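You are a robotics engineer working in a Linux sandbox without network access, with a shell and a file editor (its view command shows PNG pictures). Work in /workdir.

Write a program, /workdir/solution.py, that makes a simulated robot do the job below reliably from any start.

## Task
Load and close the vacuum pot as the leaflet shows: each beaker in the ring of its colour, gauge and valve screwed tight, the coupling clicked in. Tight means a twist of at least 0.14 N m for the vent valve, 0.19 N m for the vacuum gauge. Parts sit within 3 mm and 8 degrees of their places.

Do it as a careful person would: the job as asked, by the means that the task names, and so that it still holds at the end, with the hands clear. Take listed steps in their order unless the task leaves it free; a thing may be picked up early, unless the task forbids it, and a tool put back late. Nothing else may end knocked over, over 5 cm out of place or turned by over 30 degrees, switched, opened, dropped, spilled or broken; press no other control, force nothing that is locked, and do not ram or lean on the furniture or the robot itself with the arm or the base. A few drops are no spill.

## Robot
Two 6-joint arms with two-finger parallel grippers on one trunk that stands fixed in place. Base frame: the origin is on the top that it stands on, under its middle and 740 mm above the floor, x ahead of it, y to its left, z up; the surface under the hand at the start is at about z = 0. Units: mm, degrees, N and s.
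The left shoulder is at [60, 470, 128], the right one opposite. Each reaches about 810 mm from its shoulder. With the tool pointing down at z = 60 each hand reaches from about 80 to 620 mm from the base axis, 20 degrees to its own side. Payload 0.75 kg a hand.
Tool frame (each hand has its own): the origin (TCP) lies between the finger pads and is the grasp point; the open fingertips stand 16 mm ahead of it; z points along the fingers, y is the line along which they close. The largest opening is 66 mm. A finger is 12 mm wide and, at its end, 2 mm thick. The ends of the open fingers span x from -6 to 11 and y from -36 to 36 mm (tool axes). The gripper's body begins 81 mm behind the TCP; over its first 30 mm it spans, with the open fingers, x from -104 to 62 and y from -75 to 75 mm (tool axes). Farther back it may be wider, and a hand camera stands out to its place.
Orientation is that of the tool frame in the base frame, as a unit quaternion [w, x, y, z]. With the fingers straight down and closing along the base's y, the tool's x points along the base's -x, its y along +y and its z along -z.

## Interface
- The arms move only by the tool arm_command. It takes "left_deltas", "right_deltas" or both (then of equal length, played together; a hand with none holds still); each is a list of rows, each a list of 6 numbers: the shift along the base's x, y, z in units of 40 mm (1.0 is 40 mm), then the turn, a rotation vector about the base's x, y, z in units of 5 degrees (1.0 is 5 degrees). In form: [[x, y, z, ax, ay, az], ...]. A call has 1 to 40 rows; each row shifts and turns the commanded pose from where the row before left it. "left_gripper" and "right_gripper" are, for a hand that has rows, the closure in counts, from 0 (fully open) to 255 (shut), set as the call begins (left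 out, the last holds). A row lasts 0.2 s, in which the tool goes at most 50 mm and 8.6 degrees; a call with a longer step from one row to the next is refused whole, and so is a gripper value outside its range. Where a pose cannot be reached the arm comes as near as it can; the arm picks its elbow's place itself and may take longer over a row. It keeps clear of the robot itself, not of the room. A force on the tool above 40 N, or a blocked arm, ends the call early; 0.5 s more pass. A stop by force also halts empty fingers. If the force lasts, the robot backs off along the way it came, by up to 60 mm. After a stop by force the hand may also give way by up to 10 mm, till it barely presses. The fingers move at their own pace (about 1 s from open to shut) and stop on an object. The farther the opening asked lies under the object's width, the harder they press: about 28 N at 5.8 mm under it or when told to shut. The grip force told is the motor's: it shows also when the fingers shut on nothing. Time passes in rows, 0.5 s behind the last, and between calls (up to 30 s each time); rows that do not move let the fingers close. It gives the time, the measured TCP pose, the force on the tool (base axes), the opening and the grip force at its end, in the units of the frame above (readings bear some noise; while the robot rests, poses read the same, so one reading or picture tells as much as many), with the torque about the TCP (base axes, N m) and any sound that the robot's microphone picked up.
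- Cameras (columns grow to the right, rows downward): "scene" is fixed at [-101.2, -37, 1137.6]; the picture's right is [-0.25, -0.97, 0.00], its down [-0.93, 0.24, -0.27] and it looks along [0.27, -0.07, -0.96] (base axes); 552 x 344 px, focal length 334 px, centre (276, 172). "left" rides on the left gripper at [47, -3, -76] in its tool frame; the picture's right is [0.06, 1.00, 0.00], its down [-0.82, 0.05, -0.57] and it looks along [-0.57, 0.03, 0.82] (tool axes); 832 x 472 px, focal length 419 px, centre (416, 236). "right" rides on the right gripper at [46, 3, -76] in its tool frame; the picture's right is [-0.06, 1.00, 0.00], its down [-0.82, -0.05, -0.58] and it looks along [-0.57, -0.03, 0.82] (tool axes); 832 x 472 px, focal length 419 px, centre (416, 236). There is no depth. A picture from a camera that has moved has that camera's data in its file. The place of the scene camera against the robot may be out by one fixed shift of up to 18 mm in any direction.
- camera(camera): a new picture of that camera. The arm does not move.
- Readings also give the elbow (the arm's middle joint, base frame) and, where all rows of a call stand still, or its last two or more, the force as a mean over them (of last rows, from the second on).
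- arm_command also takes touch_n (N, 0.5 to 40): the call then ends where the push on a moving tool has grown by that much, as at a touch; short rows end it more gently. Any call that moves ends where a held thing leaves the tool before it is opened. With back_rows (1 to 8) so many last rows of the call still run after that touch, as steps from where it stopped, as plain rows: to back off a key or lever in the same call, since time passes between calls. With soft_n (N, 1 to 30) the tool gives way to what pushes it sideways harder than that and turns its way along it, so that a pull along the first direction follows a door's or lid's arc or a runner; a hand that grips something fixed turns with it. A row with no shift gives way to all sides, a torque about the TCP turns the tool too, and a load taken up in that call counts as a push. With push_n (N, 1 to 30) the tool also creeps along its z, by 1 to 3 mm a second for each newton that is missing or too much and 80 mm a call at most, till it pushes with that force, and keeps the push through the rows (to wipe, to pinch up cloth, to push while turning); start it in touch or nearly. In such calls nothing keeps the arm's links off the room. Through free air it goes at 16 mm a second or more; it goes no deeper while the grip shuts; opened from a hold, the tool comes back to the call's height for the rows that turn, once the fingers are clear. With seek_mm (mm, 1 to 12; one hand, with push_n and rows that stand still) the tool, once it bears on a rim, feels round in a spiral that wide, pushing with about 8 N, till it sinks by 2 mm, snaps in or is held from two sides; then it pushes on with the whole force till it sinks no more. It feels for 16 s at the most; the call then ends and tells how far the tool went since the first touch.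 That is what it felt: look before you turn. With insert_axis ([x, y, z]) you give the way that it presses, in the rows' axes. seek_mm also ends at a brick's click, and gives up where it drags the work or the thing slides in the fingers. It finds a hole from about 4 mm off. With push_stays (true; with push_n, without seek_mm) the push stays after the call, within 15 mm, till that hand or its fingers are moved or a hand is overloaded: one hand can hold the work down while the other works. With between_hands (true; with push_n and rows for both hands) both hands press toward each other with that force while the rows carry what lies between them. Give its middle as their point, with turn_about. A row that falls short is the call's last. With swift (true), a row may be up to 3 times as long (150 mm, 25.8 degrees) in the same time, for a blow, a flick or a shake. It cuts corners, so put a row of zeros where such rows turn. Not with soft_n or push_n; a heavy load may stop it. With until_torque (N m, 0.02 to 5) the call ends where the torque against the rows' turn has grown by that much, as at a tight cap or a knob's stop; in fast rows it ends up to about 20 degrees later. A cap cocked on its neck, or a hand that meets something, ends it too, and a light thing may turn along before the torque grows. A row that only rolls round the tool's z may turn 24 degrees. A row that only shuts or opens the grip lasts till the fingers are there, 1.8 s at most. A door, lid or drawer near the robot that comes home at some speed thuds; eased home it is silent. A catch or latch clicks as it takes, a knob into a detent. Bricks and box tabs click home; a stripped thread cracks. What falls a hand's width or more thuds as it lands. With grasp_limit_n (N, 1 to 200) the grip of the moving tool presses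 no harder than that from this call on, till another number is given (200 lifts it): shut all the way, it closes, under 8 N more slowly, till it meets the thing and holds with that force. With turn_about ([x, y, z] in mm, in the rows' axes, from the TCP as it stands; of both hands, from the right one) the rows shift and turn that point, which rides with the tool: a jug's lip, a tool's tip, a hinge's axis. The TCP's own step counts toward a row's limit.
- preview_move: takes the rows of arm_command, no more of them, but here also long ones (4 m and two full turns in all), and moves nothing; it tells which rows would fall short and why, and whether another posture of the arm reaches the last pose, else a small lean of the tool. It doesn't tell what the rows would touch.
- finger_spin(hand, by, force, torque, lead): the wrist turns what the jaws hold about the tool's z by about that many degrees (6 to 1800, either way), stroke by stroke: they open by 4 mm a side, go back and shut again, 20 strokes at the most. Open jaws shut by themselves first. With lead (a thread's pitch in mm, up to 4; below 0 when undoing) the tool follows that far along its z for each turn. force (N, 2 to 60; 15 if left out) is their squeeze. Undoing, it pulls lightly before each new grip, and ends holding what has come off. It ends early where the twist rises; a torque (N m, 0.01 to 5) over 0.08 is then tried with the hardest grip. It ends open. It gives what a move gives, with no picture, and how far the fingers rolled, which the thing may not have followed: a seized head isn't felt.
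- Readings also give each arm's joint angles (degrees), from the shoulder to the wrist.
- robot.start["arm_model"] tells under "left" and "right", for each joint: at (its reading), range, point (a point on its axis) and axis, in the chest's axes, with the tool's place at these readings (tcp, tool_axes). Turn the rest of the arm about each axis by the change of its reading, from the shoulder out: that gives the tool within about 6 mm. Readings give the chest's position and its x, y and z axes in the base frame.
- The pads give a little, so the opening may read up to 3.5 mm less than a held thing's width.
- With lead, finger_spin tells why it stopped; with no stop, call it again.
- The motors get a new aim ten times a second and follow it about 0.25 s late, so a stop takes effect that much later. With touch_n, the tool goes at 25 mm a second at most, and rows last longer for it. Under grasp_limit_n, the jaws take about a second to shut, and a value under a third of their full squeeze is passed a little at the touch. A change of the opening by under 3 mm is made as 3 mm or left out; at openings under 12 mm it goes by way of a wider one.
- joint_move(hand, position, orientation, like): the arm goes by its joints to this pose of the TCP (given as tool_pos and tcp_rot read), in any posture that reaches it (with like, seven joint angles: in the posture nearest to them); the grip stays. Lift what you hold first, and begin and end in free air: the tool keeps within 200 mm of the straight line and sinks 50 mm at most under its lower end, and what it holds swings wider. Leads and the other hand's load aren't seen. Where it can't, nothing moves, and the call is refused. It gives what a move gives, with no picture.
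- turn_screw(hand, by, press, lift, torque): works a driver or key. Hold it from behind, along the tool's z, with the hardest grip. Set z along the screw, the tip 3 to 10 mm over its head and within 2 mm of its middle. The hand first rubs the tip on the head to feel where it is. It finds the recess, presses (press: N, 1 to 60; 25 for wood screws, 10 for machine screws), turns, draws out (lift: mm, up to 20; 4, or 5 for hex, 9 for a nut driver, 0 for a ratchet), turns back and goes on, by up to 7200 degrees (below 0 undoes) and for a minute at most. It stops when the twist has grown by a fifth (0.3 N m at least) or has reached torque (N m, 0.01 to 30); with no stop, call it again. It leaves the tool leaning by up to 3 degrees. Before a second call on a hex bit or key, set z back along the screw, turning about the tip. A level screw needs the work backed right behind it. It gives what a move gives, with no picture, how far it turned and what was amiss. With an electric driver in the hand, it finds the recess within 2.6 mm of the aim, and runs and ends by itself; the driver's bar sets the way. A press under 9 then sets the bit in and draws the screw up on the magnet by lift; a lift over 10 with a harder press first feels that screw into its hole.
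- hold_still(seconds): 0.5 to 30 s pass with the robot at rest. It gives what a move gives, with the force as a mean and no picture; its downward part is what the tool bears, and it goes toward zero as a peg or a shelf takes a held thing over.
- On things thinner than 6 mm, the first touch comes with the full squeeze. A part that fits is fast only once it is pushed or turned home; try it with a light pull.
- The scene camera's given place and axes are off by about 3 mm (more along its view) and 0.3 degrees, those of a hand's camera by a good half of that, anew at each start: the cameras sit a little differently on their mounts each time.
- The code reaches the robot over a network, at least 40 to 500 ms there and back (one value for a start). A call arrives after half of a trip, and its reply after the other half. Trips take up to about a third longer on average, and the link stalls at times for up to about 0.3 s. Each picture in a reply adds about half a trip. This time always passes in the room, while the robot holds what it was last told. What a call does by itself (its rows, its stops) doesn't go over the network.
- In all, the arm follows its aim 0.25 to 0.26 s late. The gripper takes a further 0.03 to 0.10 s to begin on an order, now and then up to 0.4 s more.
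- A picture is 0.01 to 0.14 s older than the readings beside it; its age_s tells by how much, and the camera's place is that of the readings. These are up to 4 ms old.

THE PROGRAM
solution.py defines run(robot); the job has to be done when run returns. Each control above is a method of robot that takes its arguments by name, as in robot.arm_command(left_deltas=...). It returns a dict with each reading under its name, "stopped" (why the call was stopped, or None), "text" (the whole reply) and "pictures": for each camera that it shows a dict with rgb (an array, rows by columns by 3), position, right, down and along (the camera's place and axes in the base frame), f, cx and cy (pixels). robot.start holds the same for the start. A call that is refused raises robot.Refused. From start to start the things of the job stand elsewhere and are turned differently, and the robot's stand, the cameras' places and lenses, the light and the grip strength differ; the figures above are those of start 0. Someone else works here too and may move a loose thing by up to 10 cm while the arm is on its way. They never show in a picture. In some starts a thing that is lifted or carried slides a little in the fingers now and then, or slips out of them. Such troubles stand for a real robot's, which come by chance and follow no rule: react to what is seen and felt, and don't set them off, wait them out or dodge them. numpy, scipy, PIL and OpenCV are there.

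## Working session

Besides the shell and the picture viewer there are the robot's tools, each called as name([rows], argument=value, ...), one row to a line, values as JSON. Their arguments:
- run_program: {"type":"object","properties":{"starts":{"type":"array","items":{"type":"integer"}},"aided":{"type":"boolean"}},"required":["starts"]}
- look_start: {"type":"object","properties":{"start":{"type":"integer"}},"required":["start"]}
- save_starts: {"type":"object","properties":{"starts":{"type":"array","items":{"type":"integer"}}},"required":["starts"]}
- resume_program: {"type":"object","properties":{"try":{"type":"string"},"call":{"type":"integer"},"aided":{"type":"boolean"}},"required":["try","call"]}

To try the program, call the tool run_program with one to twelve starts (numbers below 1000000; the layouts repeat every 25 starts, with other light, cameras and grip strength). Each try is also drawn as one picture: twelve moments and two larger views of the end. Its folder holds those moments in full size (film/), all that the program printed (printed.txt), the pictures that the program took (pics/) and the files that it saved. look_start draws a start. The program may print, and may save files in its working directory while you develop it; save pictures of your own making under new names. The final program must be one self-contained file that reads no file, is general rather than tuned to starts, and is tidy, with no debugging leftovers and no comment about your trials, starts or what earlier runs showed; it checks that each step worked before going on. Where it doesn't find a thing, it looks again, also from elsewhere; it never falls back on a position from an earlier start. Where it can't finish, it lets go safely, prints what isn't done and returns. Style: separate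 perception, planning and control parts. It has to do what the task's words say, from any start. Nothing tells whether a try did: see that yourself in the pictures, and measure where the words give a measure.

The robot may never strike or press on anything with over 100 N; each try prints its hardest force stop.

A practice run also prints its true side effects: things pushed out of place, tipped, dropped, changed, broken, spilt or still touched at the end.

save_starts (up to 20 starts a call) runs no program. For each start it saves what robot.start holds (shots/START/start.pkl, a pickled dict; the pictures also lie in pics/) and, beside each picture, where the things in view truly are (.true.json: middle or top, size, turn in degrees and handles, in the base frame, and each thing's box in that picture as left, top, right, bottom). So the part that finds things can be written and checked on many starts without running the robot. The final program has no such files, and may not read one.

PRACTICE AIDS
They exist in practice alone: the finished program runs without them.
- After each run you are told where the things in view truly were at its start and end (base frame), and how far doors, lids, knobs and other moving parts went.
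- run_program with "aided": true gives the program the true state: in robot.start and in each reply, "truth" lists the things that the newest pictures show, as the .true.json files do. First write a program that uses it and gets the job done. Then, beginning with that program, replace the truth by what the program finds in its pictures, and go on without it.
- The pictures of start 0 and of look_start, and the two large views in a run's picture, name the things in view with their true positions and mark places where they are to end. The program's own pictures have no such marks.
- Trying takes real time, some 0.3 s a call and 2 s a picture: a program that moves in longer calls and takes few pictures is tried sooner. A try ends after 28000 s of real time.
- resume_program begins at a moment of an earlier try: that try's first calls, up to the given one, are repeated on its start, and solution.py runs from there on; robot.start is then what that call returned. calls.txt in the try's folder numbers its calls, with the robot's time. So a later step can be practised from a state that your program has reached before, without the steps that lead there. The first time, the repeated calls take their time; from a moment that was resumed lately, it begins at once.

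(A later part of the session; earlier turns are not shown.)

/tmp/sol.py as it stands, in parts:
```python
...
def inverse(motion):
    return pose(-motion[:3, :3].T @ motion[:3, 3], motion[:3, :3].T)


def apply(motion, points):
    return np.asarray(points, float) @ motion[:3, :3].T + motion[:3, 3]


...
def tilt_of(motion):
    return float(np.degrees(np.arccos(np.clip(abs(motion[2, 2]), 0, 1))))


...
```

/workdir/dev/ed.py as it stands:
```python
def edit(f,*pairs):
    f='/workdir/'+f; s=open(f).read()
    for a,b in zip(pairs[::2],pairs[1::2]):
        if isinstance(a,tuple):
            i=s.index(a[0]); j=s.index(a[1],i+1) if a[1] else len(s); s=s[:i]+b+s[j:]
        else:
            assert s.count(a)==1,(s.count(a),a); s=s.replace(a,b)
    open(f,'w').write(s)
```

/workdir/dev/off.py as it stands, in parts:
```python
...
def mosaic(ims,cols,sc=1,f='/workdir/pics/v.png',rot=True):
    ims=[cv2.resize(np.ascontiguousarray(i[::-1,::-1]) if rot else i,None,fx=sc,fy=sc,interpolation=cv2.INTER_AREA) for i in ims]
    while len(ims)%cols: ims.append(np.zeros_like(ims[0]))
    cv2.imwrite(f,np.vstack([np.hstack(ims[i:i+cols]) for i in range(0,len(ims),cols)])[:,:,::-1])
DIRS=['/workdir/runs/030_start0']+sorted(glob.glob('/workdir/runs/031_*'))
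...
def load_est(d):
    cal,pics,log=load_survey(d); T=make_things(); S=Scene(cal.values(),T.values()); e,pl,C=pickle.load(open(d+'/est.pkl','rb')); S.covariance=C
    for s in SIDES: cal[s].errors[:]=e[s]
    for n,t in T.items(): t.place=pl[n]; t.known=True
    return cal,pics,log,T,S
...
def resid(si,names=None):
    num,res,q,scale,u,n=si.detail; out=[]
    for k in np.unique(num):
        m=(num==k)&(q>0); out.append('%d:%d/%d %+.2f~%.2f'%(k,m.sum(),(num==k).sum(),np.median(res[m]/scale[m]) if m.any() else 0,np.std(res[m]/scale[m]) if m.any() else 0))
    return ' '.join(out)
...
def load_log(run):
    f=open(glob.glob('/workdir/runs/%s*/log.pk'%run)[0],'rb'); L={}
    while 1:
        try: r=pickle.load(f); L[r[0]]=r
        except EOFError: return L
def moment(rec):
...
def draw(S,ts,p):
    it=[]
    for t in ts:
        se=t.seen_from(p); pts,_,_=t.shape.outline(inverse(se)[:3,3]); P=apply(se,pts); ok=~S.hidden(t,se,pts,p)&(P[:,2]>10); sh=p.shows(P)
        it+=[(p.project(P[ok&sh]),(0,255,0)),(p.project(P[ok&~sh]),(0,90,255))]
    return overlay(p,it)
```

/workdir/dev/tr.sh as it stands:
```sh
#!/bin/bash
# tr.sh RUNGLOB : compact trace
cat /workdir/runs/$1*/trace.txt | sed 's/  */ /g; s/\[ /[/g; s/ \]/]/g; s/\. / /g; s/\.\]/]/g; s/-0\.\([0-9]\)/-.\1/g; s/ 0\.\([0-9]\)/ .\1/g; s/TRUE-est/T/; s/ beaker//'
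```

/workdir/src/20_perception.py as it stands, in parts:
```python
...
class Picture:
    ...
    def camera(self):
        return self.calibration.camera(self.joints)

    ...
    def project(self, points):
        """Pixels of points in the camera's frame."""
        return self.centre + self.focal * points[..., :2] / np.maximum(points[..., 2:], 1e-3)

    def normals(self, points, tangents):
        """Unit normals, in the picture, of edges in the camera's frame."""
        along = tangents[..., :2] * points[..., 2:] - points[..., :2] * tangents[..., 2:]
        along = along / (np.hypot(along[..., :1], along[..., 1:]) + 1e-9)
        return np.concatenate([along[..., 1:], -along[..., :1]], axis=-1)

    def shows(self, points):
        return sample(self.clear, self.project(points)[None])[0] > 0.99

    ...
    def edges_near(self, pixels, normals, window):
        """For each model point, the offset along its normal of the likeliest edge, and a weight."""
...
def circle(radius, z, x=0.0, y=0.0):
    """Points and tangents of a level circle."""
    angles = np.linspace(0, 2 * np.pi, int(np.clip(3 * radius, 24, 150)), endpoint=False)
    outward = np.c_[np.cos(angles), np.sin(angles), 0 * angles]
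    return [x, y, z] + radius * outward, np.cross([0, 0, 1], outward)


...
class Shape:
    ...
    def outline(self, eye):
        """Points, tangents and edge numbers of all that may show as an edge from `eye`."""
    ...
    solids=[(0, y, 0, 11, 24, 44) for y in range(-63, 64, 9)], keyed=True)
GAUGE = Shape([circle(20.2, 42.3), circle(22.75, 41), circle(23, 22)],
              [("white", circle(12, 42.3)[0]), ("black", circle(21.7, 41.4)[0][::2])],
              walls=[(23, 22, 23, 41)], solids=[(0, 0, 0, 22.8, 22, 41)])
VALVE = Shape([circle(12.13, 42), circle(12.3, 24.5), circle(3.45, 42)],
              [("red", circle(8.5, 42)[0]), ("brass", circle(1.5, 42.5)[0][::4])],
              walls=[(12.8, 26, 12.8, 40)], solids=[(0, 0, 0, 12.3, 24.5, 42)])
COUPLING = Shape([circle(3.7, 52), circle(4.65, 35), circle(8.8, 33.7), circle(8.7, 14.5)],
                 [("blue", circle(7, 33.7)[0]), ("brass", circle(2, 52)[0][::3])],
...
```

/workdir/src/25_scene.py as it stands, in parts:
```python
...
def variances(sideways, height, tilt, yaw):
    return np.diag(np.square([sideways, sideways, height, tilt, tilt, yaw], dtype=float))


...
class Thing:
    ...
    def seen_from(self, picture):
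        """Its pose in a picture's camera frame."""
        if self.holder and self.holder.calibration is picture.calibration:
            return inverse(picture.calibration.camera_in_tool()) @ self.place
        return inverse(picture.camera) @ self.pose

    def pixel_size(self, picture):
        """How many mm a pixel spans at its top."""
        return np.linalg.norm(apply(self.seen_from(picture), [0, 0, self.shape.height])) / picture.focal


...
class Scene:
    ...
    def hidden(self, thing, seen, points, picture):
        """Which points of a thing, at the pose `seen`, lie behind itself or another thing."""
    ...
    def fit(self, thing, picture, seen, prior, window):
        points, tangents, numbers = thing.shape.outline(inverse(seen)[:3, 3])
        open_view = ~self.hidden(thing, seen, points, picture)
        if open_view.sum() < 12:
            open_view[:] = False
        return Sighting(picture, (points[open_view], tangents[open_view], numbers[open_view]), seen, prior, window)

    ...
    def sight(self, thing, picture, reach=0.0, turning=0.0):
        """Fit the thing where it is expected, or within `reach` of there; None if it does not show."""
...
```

resume_program(try="runs/034_start113", call=363, aided=true)

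```text
start 113: the program ran to its end; ended at 4326 s after 3752 calls; force stops 0; side effects: none; picture: runs/035_start113/film.png
truly, at the start (base frame, mm): vacuum pot middle [202.0, -32.0, 37.0], turned -88.0 degrees; beaker carrier middle [70.0, 166.0, 37.0], turned -88.0 degrees; red resin beaker middle [236.0, -311.0, 34.0], turned -90.0 degrees; red resin beaker middle [236.0, -239.0, 34.0], turned -90.0 degrees; grey resin beaker middle [164.0, -239.0, 34.0], turned -90.0 degrees; white resin beaker middle [164.0, -311.0, 34.0], turned -90.0 degrees; sealing ring middle [200.0, -275.0, 14.0], turned -90.0 degrees; acrylic lid middle [203.0, 289.0, 30.0], turned -88.0 degrees; vacuum gauge middle [35.0, -265.0, 36.0], turned -90.0 degrees; vent valve middle [35.0, -190.0, 36.0], turned -90.0 degrees; hose coupling middle [35.0, -340.0, 37.0], turned -90.0 degrees; vacuum pot leaflet middle [439.0, -7.0, 133.0], turned -87.0 degrees; vacuum lid board middle [145.0, 237.0, 4.0], turned -88.0 degrees; beaker board middle [150.0, -275.0, 13.0], turned -90.0 degrees
truly, at the end (base frame, mm): vacuum pot middle [202.0, -32.0, 37.0], turned -88.0 degrees; beaker carrier middle [202.0, -34.0, 37.0], turned -88.0 degrees; red resin beaker middle [173.0, -65.0, 38.0], turned -84.0 degrees; red resin beaker middle [231.0, -1.0, 38.0], turned -101.0 degrees; grey resin beaker middle [234.0, -63.0, 38.0], turned -17.0 degrees; white resin beaker middle [170.0, -5.0, 38.0], turned -7.0 degrees; sealing ring middle [202.0, -32.0, 75.0], turned -86.0 degrees; acrylic lid middle [202.0, -31.0, 90.0], turned -87.0 degrees; vacuum gauge middle [154.0, -20.0, 109.0], turned 127.0 degrees; vent valve middle [35.0, -190.0, 36.0], turned -90.0 degrees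; hose coupling middle [35.0, -340.0, 37.0], turned -90.0 degrees; beaker board middle [150.0, -275.0, 13.0], turned -90.0 degrees; vacuum lid board middle [145.0, 237.0, 4.0], turned -88.0 degrees; vacuum pot leaflet middle [439.0, -7.0, 133.0], turned -87.0 degrees
Setback: the sealing ring is not where it was.
Setback: the vacuum gauge does not enter its port.
Setback: the vacuum gauge does not enter its port.
Setback: the vacuum gauge does not enter its port.
Setback: the vacuum gauge is not where it was.
Setback: the right arm did not get where it was sent.
Setback: the right arm did not get where it was sent.
Setback: the right arm did not get where it was sent.
Setback: the right arm did not get where it was sent.
                                                                     ~~~^^^
  File "solution.py", line 1581, in new
    r=old(self,*a,**k)
  File "solution.py", line 1534, in fit
    raise Setback(f"the {part.thing.name} could not be fitted")
<run_path>.Setback: the vacuum gauge could not be fitted
```

```bash
cd /workdir; dev/tr.sh 035 | sed -n '1,/CHECKPOINT.*fit vacuum/p' | grep -E "obs (seal|lid)|SETB|PLACED|sink|LINE" | cut -c1-110 | awk '{$2="";print}' | sed 's/sealing //; s/#[0-9]* //' | head -60; dev/tr.sh 035 | sed -n '/CHECKPOINT.*fit vacuum/,$p' | grep -E "obs|sink|settle|LINE" | head -42 | cut -c1-120 | awk '{$2="";print}'| sed 's/vacuum //; s/#[0-9]* //'
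```

```text
374  obs ring r sup .81 n166 s3 [209.5 -271.7 7.9] tilt .1 T [-9.5 -3.3 .1] y0 t0 z8
378  obs ring r sup .85 n122 s1 [209.5 -272 7.9] tilt .1 T [-9.5 -3 .1] y0 t0 z8
383  obs ring r sup .91 n77 s2 [209.2 -272 7.9] tilt .0 T [-9.2 -3 .1] y0 t0 z8
387  obs ring H r NONE [209.2 -272 7.9] tilt .0 T [-8.2 -11 -.4] y0 t0 z8
387  obs ring H r NONE [209.2 -272 7.9] tilt .0 T [-8.2 -11 -.4] y0 t0 z8
387  SETBACK the ring is not where it was
390  LINE_UP ring real 22 (30.0, 90.0)
396  obs ring H r NONE [211.5 -29.7 101.1] tilt .1 T [-8.5 -11.3 -1.1] y0 t0 z100
396  obs ring H l sup .89 n440 s3 [213.5 -37.5 100.4] tilt .4 T [-10.4 -3.5 -.4] y0 t0 z100
400  obs ring H r NONE [213.2 -29.5 100.1] tilt .5 T [-10.1 -3.5 .9] y0 t0 z101
400  obs ring H l sup .86 n439 s5 [212.7 -29.8 100.2] tilt .4 T [-9.7 -3.2 .8] y0 t0 z101
400  LINE_UP ring real 35 (11.0, 90.0)
404  obs ring H r NONE [212.2 -30.4 80.3] tilt .1 T [-9.2 -2.6 .7] y0 t0 z81
404  obs ring H l sup .87 n442 s0 [212.3 -30.5 80.3] tilt .1 T [-9.3 -2.5 .7] y0 t0 z81
409  obs ring H r NONE [211.3 -29.1 81.6] tilt .4 T [-9.4 -2.9 -.6] y0 t0 z81
409  obs ring H l sup .87 n441 s1 [211.2 -29.1 81.5] tilt .4 T [-9.2 -2.9 -.5] y0 t0 z81
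413  obs ring H r NONE [212.8 -29.3 75.3] tilt .5 T [-9.8 -2.7 -.3] y0 t0 z75
413  obs ring H l sup .86 n442 s1 [212.8 -29.4 75.2] tilt .6 T [-9.8 -2.5 -.2] y0 t0 z75
422  sink [2.6 2.5] r [298.4 -22.2 90] h90 f[-7 -14 1] tw0.00 w8.9
427  obs ring r sup .94 n101 s2 [211.7 -30 69.6] tilt .5 T [-9.6 -2.1 -.6] y0 t0 z69
427  obs ring l sup .91 n356 s6 [211.8 -29.4 68.4] tilt .2 T [-9.7 -2.6 .6] y0 t0 z69
427  PLACED ring .3 .0
437  obs lid l sup .86 n320 s1 [212.6 292 8.1] tilt .1 T [-9.6 -3.1 -.1] y-0 t0 z8
441  obs lid l sup .86 n300 s0 [212.6 291.8 8.1] tilt .1 T [-9.6 -2.9 -.1] y-0 t0 z8
446  obs lid l sup .85 n266 s1 [212.8 292 8.1] tilt .1 T [-9.7 -3 -.1] y-0 t0 z8
449  obs lid H l sup .80 n213 s1 [212.2 292.6 8.1] tilt .2 T [-9.1 -3.7 -.1] y-0 t0 z8
450  LINE_UP lid real 82 (30.0, -73.08694475139461)
456  obs lid H l sup .79 n213 s0 [210.3 -27.2 97.4] tilt .4 T [-9.3 -3.6 -.9] y-1 t1 z97
456  obs lid H r sup .55 n539 s11 [210.3 -27.4 97.4] tilt .5 T [-9.3 -3.4 -.9] y-0 t1 z97
465  obs lid H l sup .79 n214 s0 [211.5 -28.7 97.6] tilt .3 T [-9.4 -3.3 -1.6] y-1 t0 z96
465  obs lid H r sup .55 n539 s12 [211.4 -28.6 97.6] tilt .2 T [-9.4 -3.4 -1.6] y-0 t0 z96
465  LINE_UP lid real 101 (17.0, -73.08694475139461)
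469  obs lid H l sup .77 n213 s1 [210.9 -27.5 85.4] tilt .3 T [-8.8 -3.4 -1.4] y-0 t1 z84
469  obs lid H r sup .59 n543 s4 [210.8 -27.6 85.3] tilt .4 T [-8.8 -3.3 -1.3] y-0 t1 z84
473  obs lid H l sup .79 n214 s0 [211.8 -27.7 85.3] tilt .4 T [-9.7 -4.2 -1.3] y-0 t1 z84
473  obs lid H r sup .61 n542 s5 [211.7 -27.7 85.2] tilt .5 T [-9.5 -4.1 -1.2] y-0 t1 z84
477  obs lid H l sup .80 n213 s1 [211.1 -28.7 69.9] tilt .3 T [-9 -3.4 -.4] y-0 t0 z69
477  obs lid H r sup .59 n544 s2 [211.1 -28.7 69.8] tilt .3 T [-9 -3.4 -.3] y-0 t0 z69
485  sink [4.7 2.5] l [211.5 -29.3 113.5] h-88 f[-4 11 -3] tw0.00 w21.9
490  obs lid l sup .82 n292 s1 [211.2 -28.7 68] tilt .1 T [-9.2 -3.3 0] y-1 t0 z68
490  obs lid r sup .60 n544 s1 [211.2 -28.7 68] tilt .1 T [-9.2 -3.3 -0] y-0 t0 z68
490  PLACED lid .8 .2
498  obs gauge r sup .94 n174 s0 [44.6 -261.7 15.1] tilt .0 T [-9.6 -3.3 -.1] y0 t0 z15
502  obs gauge r sup .91 n173 s1 [44.6 -261.5 15] tilt .0 T [-9.5 -3.5 -0] y0 t0 z15
503  settle r [44.4 -261.8 97.5] h94 f[1 -1 -2] tw0.00 w65.9 e [-.2 -.2 .5 -.4 -.1 0]
506  obs gauge r sup .91 n173 s1 [44.7 -261.5 15] tilt .0 T [-9.7 -3.5 -0] y0 t0 z15
510  settle r [44.8 -260.9 52.2] h94 f[-1 5 -2] tw-.05 w65.9 e [0.1 .5 .2 -0 -0 -.1]
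512  obs gauge H r sup .89 n117 s0 [44.9 -261.2 15.1] tilt .3 T [-9 -3.7 -.1] y0 t0 z15
513  LINE_UP gauge real 147 (10.0, 221.13154544843204, 4.5, array([0., 0., 0]))
521  obs gauge H r sup .91 n117 s0 [211.5 -30.2 117.8] tilt .4 T [-8.4 -2.7 -.3] y0 t1 z117
521  obs lid r sup .83 n145 s5 [211.2 -28.7 67.7] tilt .2 T [-9.2 -3.3 .3] y-1 t0 z68
521  obs pot r sup .66 n93 s1 [211.9 -29.1 .2] tilt .1 T [-9.9 -2.9 -.2] y-0 t0 z0
531  settle r [212.1 -28.6 154.5] h-140 f[-2 -5 -1] tw0.00 w44.6 e [0.7 .4 1.3 -.1 0 -1.2]
533  obs gauge H r sup .94 n118 s-2 [212.1 -28.8 117.1] tilt .3 T [-8 -3.1 -.1] y0 t1 z117
533  obs lid r sup .83 n167 s1 [211.4 -28.5 67.6] tilt .2 T [-9.3 -3.5 .4] y-1 t0 z68
533  obs pot r sup .69 n94 s1 [212 -29 .2] tilt .1 T [-10 -3 -.2] y-0 t0 z0
543  settle r [212.6 -28.2 153.6] h-139 f[2 5 -2] tw-.04 w44.6 e [1 .3 .4 -.3 .1 -.5]
545  obs gauge H r sup .94 n117 s-0 [212.3 -28.5 116.7] tilt .2 T [-8.2 -3.5 -1.2] y0 t1 z116
545  obs lid r sup .57 n152 s15 [211 -28.3 67.3] tilt .2 T [-9 -3.8 .7] y-1 t0 z68
545  obs pot r sup .66 n89 s1 [211.9 -29 .2] tilt .1 T [-9.8 -3 -.2] y-0 t0 z0
555  settle r [210.3 -28.6 154] h-137 f[3 7 -4] tw-.02 w44.6 e [-1.3 -.6 1.2 -.7 .6 1.6]
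557  obs gauge H r sup .90 n118 s-4 [210.1 -29.5 117] tilt .6 T [-8.2 -2.7 0] y0 t0 z117
557  obs lid r sup .82 n149 s1 [211.1 -28.7 67.3] tilt .2 T [-9 -3.4 .7] y-1 t0 z68
557  obs pot r sup .60 n95 s1 [211.7 -29.1 .2] tilt .1 T [-9.7 -2.9 -.2] y-0 t0 z0
561  settle r [211.6 -28.5 152.5] h-139 f[0 2 3] tw-.02 w44.6 e [0.3 -0 -.4 -.7 .2 -.1]
563  obs gauge H r sup .93 n117 s-2 [211.6 -28.8 115.3] tilt .4 T [-8.5 -3.3 -.3] y0 t1 z115
563  obs lid r sup .78 n145 s2 [210.8 -28.6 67.2] tilt .2 T [-8.7 -3.5 .8] y-1 t0 z68
563  obs pot r sup .63 n92 s1 [211.6 -29.2 .2] tilt .1 T [-9.5 -2.8 -.2] y-0 t0 z0
566  settle r [211.1 -28.6 152.8] h-139 f[0 -2 -3] tw-.02 w44.6 e [0 -.2 0 -.7 .1 -.6]
568  obs gauge H r sup .91 n117 s-1 [210.6 -29.3 115.8] tilt .5 T [-8.5 -2.9 -.3] y0 t1 z115
568  obs lid r sup .84 n138 s-0 [211.1 -28.6 67.2] tilt .2 T [-9 -3.5 .8] y-1 t0 z68
568  obs pot r sup .60 n94 s0 [211.7 -29.2 .2] tilt .1 T [-9.6 -2.8 -.2] y-0 t0 z0
572  settle r [211.2 -28.1 153.7] h-139 f[1 3 -2] tw0.05 w44.6 e [-0 .3 .9 -.5 0 -.6]
580  sink [9.8 3] r [211.3 -27.9 148.7] h-139 f[-2 -7 2] tw-.01 w44.6
580  LINE_UP gauge real 221 (10.0, 221.13154544843204, 4.5, array([0., 0., 0]))
583  obs gauge H r sup .96 n117 s-1 [211 -28.8 113.8] tilt .5 T [-7.8 -3.2 -.3] y0 t1 z113
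583  obs lid r sup .73 n164 s9 [210.5 -28.3 67.1] tilt .2 T [-8.5 -3.7 .9] y-1 t0 z68
583  obs pot r sup .59 n93 s1 [211.6 -29.1 .1] tilt .1 T [-9.5 -3 -.1] y-0 t0 z0
588  settle r [210.7 -28.4 153.3] h-139 f[-1 -5 -2] tw-.02 w44.6 e [0 -0 .6 -0 -.2 -.2]
590  obs gauge H r sup .95 n117 s-1 [211.1 -28.9 116.2] tilt .6 T [-7.9 -3 -.7] y0 t1 z116
590  obs lid r sup .84 n147 s2 [211.1 -28.6 67.1] tilt .2 T [-9 -3.5 .9] y-1 t0 z68
590  obs pot r sup .67 n92 s1 [211.7 -29.2 .2] tilt .1 T [-9.6 -2.9 -.2] y-0 t0 z0
600  settle r [211.3 -28.1 154] h-137 f[-2 -7 -2] tw-.08 w44.6 e [0.3 .6 1.3 .2 -.5 1.9]
602  obs gauge H r sup .96 n117 s-0 [211.7 -27.8 116.9] tilt 1.0 T [-8.4 -3 -.4] y0 t1 z116
```

```bash
cd /workdir; python - <<'E'
import re,numpy as np
g=l=None; n=0; ns=0
for line in open('runs/035_start113/trace.txt'):
    v=[np.array(x.split(),float) for x in re.findall(r'\[([-\d\. ]+)\]',line)]
    if 'obs vacuum gauge H' in line and len(v)>1: g=v; gt=line.split()[-2:]; n+=1; tilt=line.split('tilt')[1].split()[0]
    if 'obs lid' in line and len(v)>1: l=v
    if 'settle' in line: e=v[-1]
    if ' sink' in line and g is not None:
        ns+=1
        if ns<22: print(line.split()[0],'looks',n,'est',(g[0]-l[0]+[0,0,-44]).round(1),'true',(g[0]+g[1]-l[0]-l[1])[:2].round(1),tilt,gt,'e',e[:3],'-> TCP',v[1],v[2]); n=0
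    if 'SETBACK' in line: print(line.strip())
E
```

```text
387 535 SETBACK the sealing ring is not where it was
580 looks 7 est [-0.5 -0.7  4.6] true [ 0.  -0.1] 0.5 ['t1', 'z115'] e [-0.   0.3  0.9] -> TCP [211.3 -27.9 148.7] [-2. -7.  2.]
649 looks 6 est [-0.6  0.1  5.3] true [-0.7  0.2] 0.9 ['t1', 'z116'] e [ 0.5 -0.2  1.2] -> TCP [210.3 -28.2 147.2] [-1. -4.  4.]
685 looks 3 est [0.7 0.  4.5] true [2.2 0.1] 0.3 ['t1', 'z115'] e [0.3 0.1 0. ] -> TCP [210.6 -27.8 148.6] [-2. -6.  4.]
711 looks 2 est [-0.7 -0.2  5.4] true [ 0.1 -0.1] 0.3 ['t1', 'z116'] e [ 0.3 -0.1  1. ] -> TCP [209.9 -28.  146.8] [ 0. -4.  5.]
758 looks 4 est [0.6 0.9 5.4] true [1.3 1.2] 1.1 ['t1', 'z116'] e [0.2 0.1 0.9] -> TCP [211.1 -26.9 149.3] [-1. -7.  4.]
822 looks 6 est [1.  1.5 5.9] true [1.7 2.2] 1.7 ['t2', 'z116'] e [ 0.9  0.2 -1.8] -> TCP [210.8 -27.5 146.6] [ 0. -2.  7.]
895 looks 7 est [-1.1  1.   4.6] true [-0.   1.1] 0.2 ['t0', 'z115'] e [-0.2 -0.1  0.8] -> TCP [209.9 -26.5 149.4] [-2. -8.  2.]
973 looks 6 est [-0.5 -1.1  5.8] true [ 0.3 -0.9] 1.0 ['t1', 'z116'] e [-0.  -0.9 -0.1] -> TCP [209.5 -27.9 147.1] [ 0. -2.  5.]
1030 looks 6 est [ 0.5 -0.2  5.9] true [1.9 0.2] 0.4 ['t1', 'z117'] e [-0.1 -0.2 -1.1] -> TCP [211.  -26.5 150. ] [ 0. -1.  3.]
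1054 looks 2 est [-2.2  0.2  5. ] true [-0.7  1. ] 1.1 ['t1', 'z115'] e [ 0.6 -0.7  0.4] -> TCP [207.6 -25.5 149.2] [-1. -7.  0.]
1132 looks 6 est [-1.6  3.1  4.8] true [-0.8  3.3] 0.8 ['t1', 'z115'] e [-0.3  0.1 -0. ] -> TCP [209.  -25.4 149.3] [ -2. -13.  -2.]
1205 looks 6 est [-2.  -0.7  3.8] true [-2.   0.1] 0.4 ['t1', 'z114'] e [-0.  -0.2 -0.6] -> TCP [207.6 -27.6 149.2] [ -3. -15.  -1.]
1286 looks 6 est [-3.8  2.6  3.8] true [-2.8  3.1] 0.9 ['t1', 'z114'] e [-1.4  1.   0.4] -> TCP [205.8 -22.8 149.2] [ -3. -13.   2.]
1362 looks 6 est [-0.8  0.8  4.6] true [0.1 1.4] 1.1 ['t1', 'z115'] e [ 0.  -0.4  0.4] -> TCP [208.2 -26.7 149.5] [-0.  1.  7.]
1362 1531 SETBACK the vacuum gauge does not enter its port
1435 looks 6 est [-2.4  1.2  5.7] true [-1.9  2.1] 0.7 ['t1', 'z116'] e [ 0.7 -0.1  0.2] -> TCP [207.9 -25.9 149.3] [-2. -4.  6.]
1507 looks 6 est [-3.6  1.1  5.2] true [-2.5  2.2] 1.4 ['t2', 'z116'] e [0.3 0.1 0.3] -> TCP [206.5 -25.2 149.6] [ -4. -11.   1.]
1576 looks 6 est [-1.9  0.9  4.1] true [-0.8  1.3] 1.0 ['t1', 'z114'] e [ 0.2 -0.3  0.3] -> TCP [207.6 -26.3 151.4] [-0. -2.  2.]
1652 looks 6 est [-2.7  3.1  5.4] true [-2.3  3.7] 2.1 ['t3', 'z115'] e [0.6 1.6 1. ] -> TCP [206.5 -24.  149.5] [ -2. -13.  -0.]
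1726 looks 6 est [-2.2  2.9  3.8] true [-1.6  3.4] 1.4 ['t2', 'z114'] e [0.9 0.1 0.3] -> TCP [207.2 -24.2 151.6] [ 1. -0.  3.]
1797 looks 6 est [-3.5  2.1  5.4] true [-2.6  2.5] 1.6 ['t2', 'z116'] e [ 0.1  0.1 -0.9] -> TCP [206.3 -25.4 149.4] [-2. -6.  4.]
1867 looks 6 est [-3.6  3.6  5.1] true [-2.8  4.4] 0.8 ['t1', 'z116'] e [ 0.3 -0.   1.1] -> TCP [206.6 -23.4 149.6] [-2. -7.  3.]
2394 2560 SETBACK the vacuum gauge does not enter its port
3537 3701 SETBACK the vacuum gauge does not enter its port
4053 4220 SETBACK the vacuum gauge is not where it was
4063 4240 SETBACK the right arm did not get where it was sent
4072 4254 SETBACK the right arm did not get where it was sent
4081 4267 SETBACK the right arm did not get where it was sent
4114 4324 SETBACK the right arm did not get where it was sent
4115 4326 SETBACK the vacuum gauge could not be fitted
```

View /workdir/runs/035_start113/film.png

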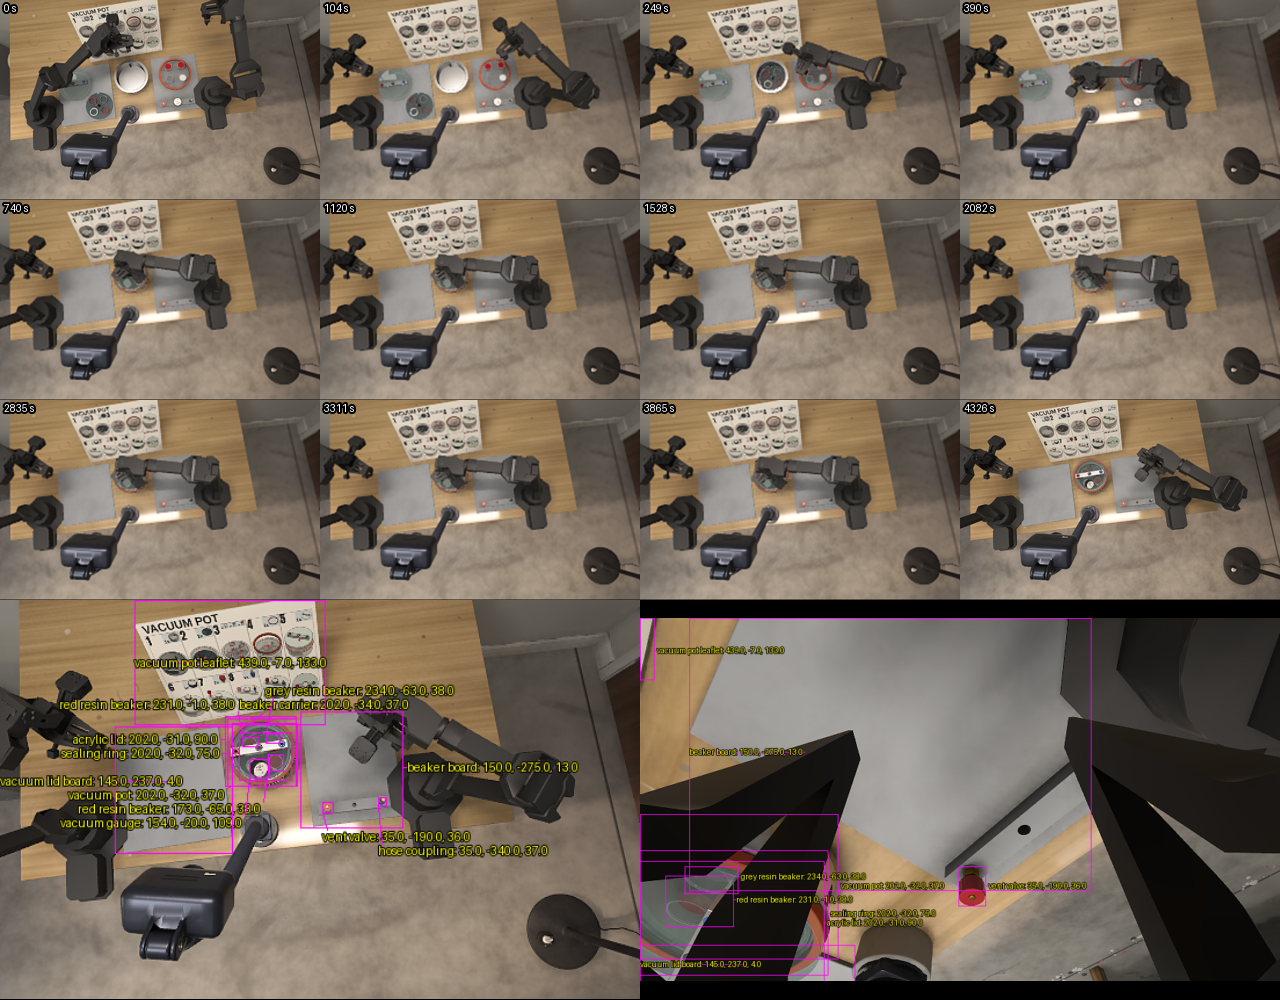

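```bash
cd /workdir; export OMP_NUM_THREADS=1 OPENBLAS_NUM_THREADS=1; cat > /tmp/t2.py <<'E'
exec(open('/workdir/dev/off.py').read())
L=load_log('035'); ims=[]
for k,ns in [(446,('lid',)),(489,('lid',)),(490,('lid',)),(521,('lid','gauge','pot'))]:
    S,T,p=moment(L[k]); 
    for n in ns:
        t=T[n]; si=S.sight(t,p); W=p.camera@si.seen; print(k,n,W[:3,3],W[:2,2]*57.3,resid(si))
    ims.append(draw(S,[T[n] for n in ns],p))
mosaic(ims,2,0.95)
E
python /tmp/t2.py
```

```text
446 lid [212.83 292.03   8.  ] [-0.08  0.05] 0:38/39 +0.31~0.08 1:25/44 +0.29~0.22 2:33/33 +0.20~0.17 4:33/33 +0.00~0.08 5:11/11 +0.30~0.05 8:28/29 -0.10~0.12 9:18/24 +0.23~0.13 10:29/29 -0.10~0.03 11:23/24 +0.26~0.07
489 lid [211.17 -28.73  67.97] [-0.02  0.07] 0:54/57 +0.30~0.10 1:24/56 +0.30~0.21 2:31/31 +0.32~0.19 4:31/31 -0.03~0.15 5:11/11 +0.32~0.06 8:28/29 -0.06~0.17 9:22/24 +0.31~0.13 10:29/29 -0.06~0.03 11:24/24 +0.22~0.06
490 lid [211.21 -28.74  68.1 ] [-0.13  0.01] 0:125/142 +0.05~0.36 1:115/141 -0.17~0.87 2:31/40 -0.05~0.52 3:10/11 +0.06~0.53 4:40/40 -0.29~0.12 5:11/11 +0.56~0.46 6:26/29 +0.14~0.93 7:20/24 +0.14~0.80 8:27/29 -0.39~0.47 9:15/24 +0.54~0.45 10:26/29 +0.23~0.75 11:22/24 +0.36~0.75
521 lid [210.45 -28.56  66.59] [-0.15  0.41] 0:44/55 -0.10~0.19 1:56/57 +0.13~0.36 2:10/10 -0.09~0.09 4:13/15 -0.05~0.25 6:12/12 -0.18~0.04 7:10/10 +0.20~0.08
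521 gauge [212.02 -30.3  117.85] [-0.44 -0.19] 0:44/44 +0.16~0.03 1:44/44 -0.21~0.07 2:24/25 +0.10~0.16 3:5/5 -0.04~0.01
521 pot [211.97 -29.16   0.24] [-0.13  0.05] 0:21/32 +0.02~0.24 1:29/32 -0.01~0.05 3:20/28 -0.06~0.42
```

View /workdir/pics/v.png

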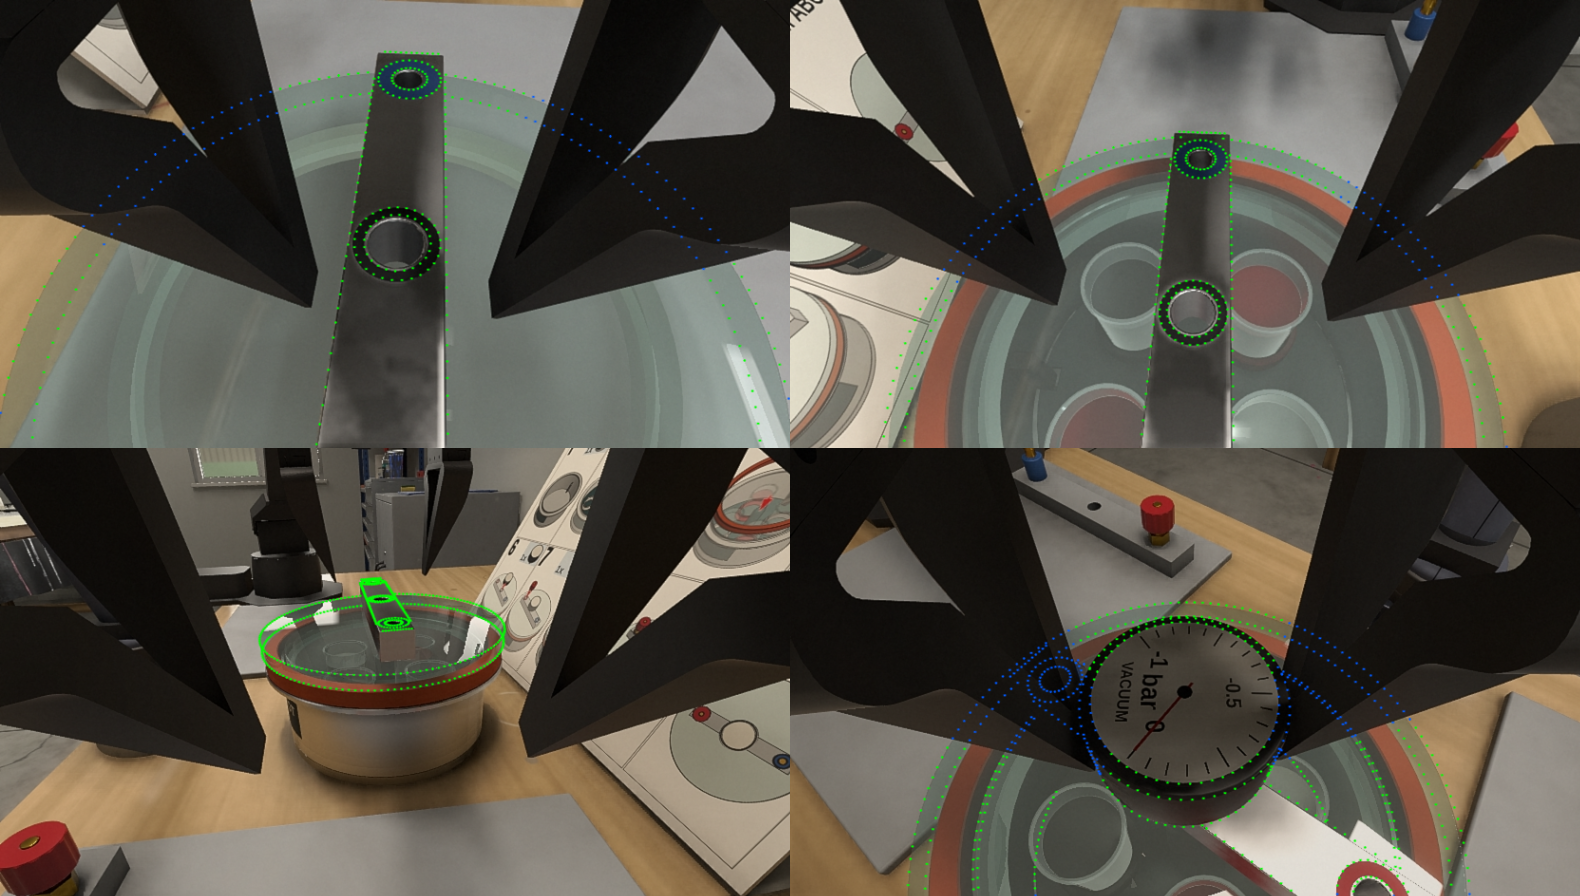

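```bash
cd /workdir; export OMP_NUM_THREADS=1 OPENBLAS_NUM_THREADS=1; cat > dev/dims.py <<'E'
exec(open('/workdir/dev/off.py').read())
# per edge (dr outward, dz) with the poses of the filter
acc={}
def add(S,t,p,tag):
    seen=t.seen_from(p); pts,tg,num=t.shape.outline(inverse(seen)[:3,3]); ok=~S.hidden(t,seen,pts,p)&p.shows(apply(seen,pts))
    if ok.sum()<20: return
    si=S.fit(t,p,seen,variances(.25,.02,.01,.2),2.5)
    if si.support<.5: return
    seen=si.seen; pts,tg,num=pts[ok],tg[ok],num[ok]; P=apply(seen,pts); n=p.normals(P,tg@seen[:3,:3].T); mis,q=p.edges_near(p.project(P),n,2.5)
    sc=p.focal/P[:,2:]; out=sc*np.c_[n,-(n*P[:,:2]).sum(1)/P[:,2]]@seen[:3,:3]; o=np.cross(tg,[0,0,1.]); o=np.where(np.abs(tg[:,2:])>.7,pts*[1,1,0]/np.hypot(pts[:,0],pts[:,1])[:,None].clip(1e-6),o)
    for k in np.unique(num):
        m=num==k; acc.setdefault((tag,k),[]).append(np.c_[(out*o).sum(1),out[:,2],mis,q,sc][m])
for d in DIRS[1:]:
    cal,pics,log,T,S=load_est(d)
    for n,t in T.items():
        for p in pics: add(S,t,p,{'red1':'beaker','red2':'beaker','pl1':'beaker','pl2':'beaker'}.get(n,n)+' far')
for run in sys.argv[1:]:
    for k,rec in load_log(run).items():
        if any(isinstance(h,str) for _,h,_ in rec[4]['things']) or k<60: continue
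        S,T,p=moment(rec)
        for n,t in T.items():
            if t.known and t.pixel_size(p)<.4 and tilt_of(t.pose)<.3: add(S,t,p,('beaker' if 'beaker' in n else n)+' near')
last=None
for (tag,k),v in sorted(acc.items()):
    a=np.vstack(v); x=np.zeros(2)
    for i in range(8):
        r=a[:,2]-a[:,:2]@x; w=a[:,3]/(.25+r**2); x=np.linalg.solve(a[:,:2].T@(w[:,None]*a[:,:2])+np.eye(2)*3,a[:,:2].T@(w*a[:,2]))
    if tag!=last: print('\n%s(%d)'%(tag,len(v)),end=': '); last=tag
    print('%d:%+.2f%+.2f/%.0f%%'%(k,*x,100*np.mean((a[:,3]>0)&(abs(r)<.8))),end=' ')
E
python - <<'E'
exec(open('/workdir/dev/ed.py').read())
edit('src/20_perception.py',"circle(20.2, 42.3), circle(22.75, 41)","circle(20.05, 42.3), circle(23.05, 41)","circle(12.13, 42), circle(12.3, 24.5), circle(3.45, 42)","circle(12.18, 42), circle(12.3, 24.5), circle(3.65, 42)","circle(3.7, 52), circle(4.65, 35)","circle(3.9, 52), circle(4.75, 35)")
E
python dev/dims.py 034 | sed 's/0\././g'
```

```text
beaker far(303): 0:+.16+.03/78% 1:-.05+.29/72% 2:+.17-.13/72% 
beaker near(20): 0:+.09+.05/76% 1:+.11+.08/83% 2:-.07+.02/60% 
carrier far(123): 0:+.09+.17/85% 1:+.11+.14/60% 2:+.15-.02/97% 3:-.06+.14/92% 4:-.04-.12/97% 5:+.15-.17/96% 6:+.14-.24/94% 7:-.16-.06/92% 8:+.14+.02/92% 9:-.06+.07/89% 10:-.09+.02/63% 11:-.30+.54/74% 12:-.15+.32/82% 13:+.64-.00/76% 14:+.75+.00/76% 
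carrier near(7): 0:+.02+.39/62% 1:+.06+.29/39% 2:+.10-.12/68% 3:+.07-.18/79% 4:+.11-.18/63% 5:+.06-.12/77% 6:+.14-.28/83% 7:-.11-.22/72% 8:+.09-.08/62% 9:+.02+.03/75% 10:-.12+.42/43% 11:-.06-.08/56% 12:-.11+.69/57% 13:+.44+.00/41% 14:+.41+.00/55% 
coupling far(43): 0:+.01-.07/79% 1:-.09+.43/91% 2:+.04-.26/72% 3:-.09+.17/96% 4:-.11-.00/71% 5:-.18-.00/71% 6:-.20-.00/92% 7:-.21+.00/90% 
gauge far(68): 0:+.22-.14/100% 1:-.15+.44/75% 2:-.47+.27/66% 3:-.25+.00/85% 4:-.26-.00/97% 
lid far(97): 0:-.14-.14/81% 1:-.10-.41/70% 2:-.15-.07/87% 3:-.40+.17/90% 4:-.09-.57/96% 5:-.37-.74/85% 6:-.10+.33/96% 7:-.73+.04/76% 8:-.05+.12/97% 9:+.16+.19/76% 10:-.09+.25/100% 11:+.03+.12/93% 
pot far(118): 0:-.03+.19/69% 1:-.12-.89/63% 2:-.03+.20/82% 3:+.18+.08/73% 4:+.14+.48/84% 5:-.11+.23/63% 6:+.17-.13/93% 7:-.01+.00/79% 8:+.09+.00/69% 9:-.36+.00/88% 10:+.14-.00/83% 
pot near(5): 0:+.04+.21/58% 1:+.08-.27/44% 2:-.15+.36/75% 3:+.12+.21/56% 4:+.16+.31/89% 5:-.07+.64/63% 6:+.20-.14/83% 7:-.12+.00/68% 8:+.22-.00/53% 9:+.18+.00/53% 10:-.81+.00/20% 
ring far(106): 0:-.07-.32/92% 1:-.19+1.36/98% 2:-.03-.13/92% 3:-.08+1.54/86% 
ring near(14): 0:+.04-.28/92% 1:-.01+.25/82% 2:-.11-.33/86% 3:-.07+1.09/79% 
valve far(75): 0:+.15-.08/89% 1:+.02+.67/74% 2:+.05-.03/64% 3:-.27-.00/91% 4:-.11+.00/91% 
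valve near(8): 0:+.20-.08/85% 1:+.26+.41/72% 2:+.09+.10/96% 3:+.25-.00/65% 4:+.24+.00/71% 
```

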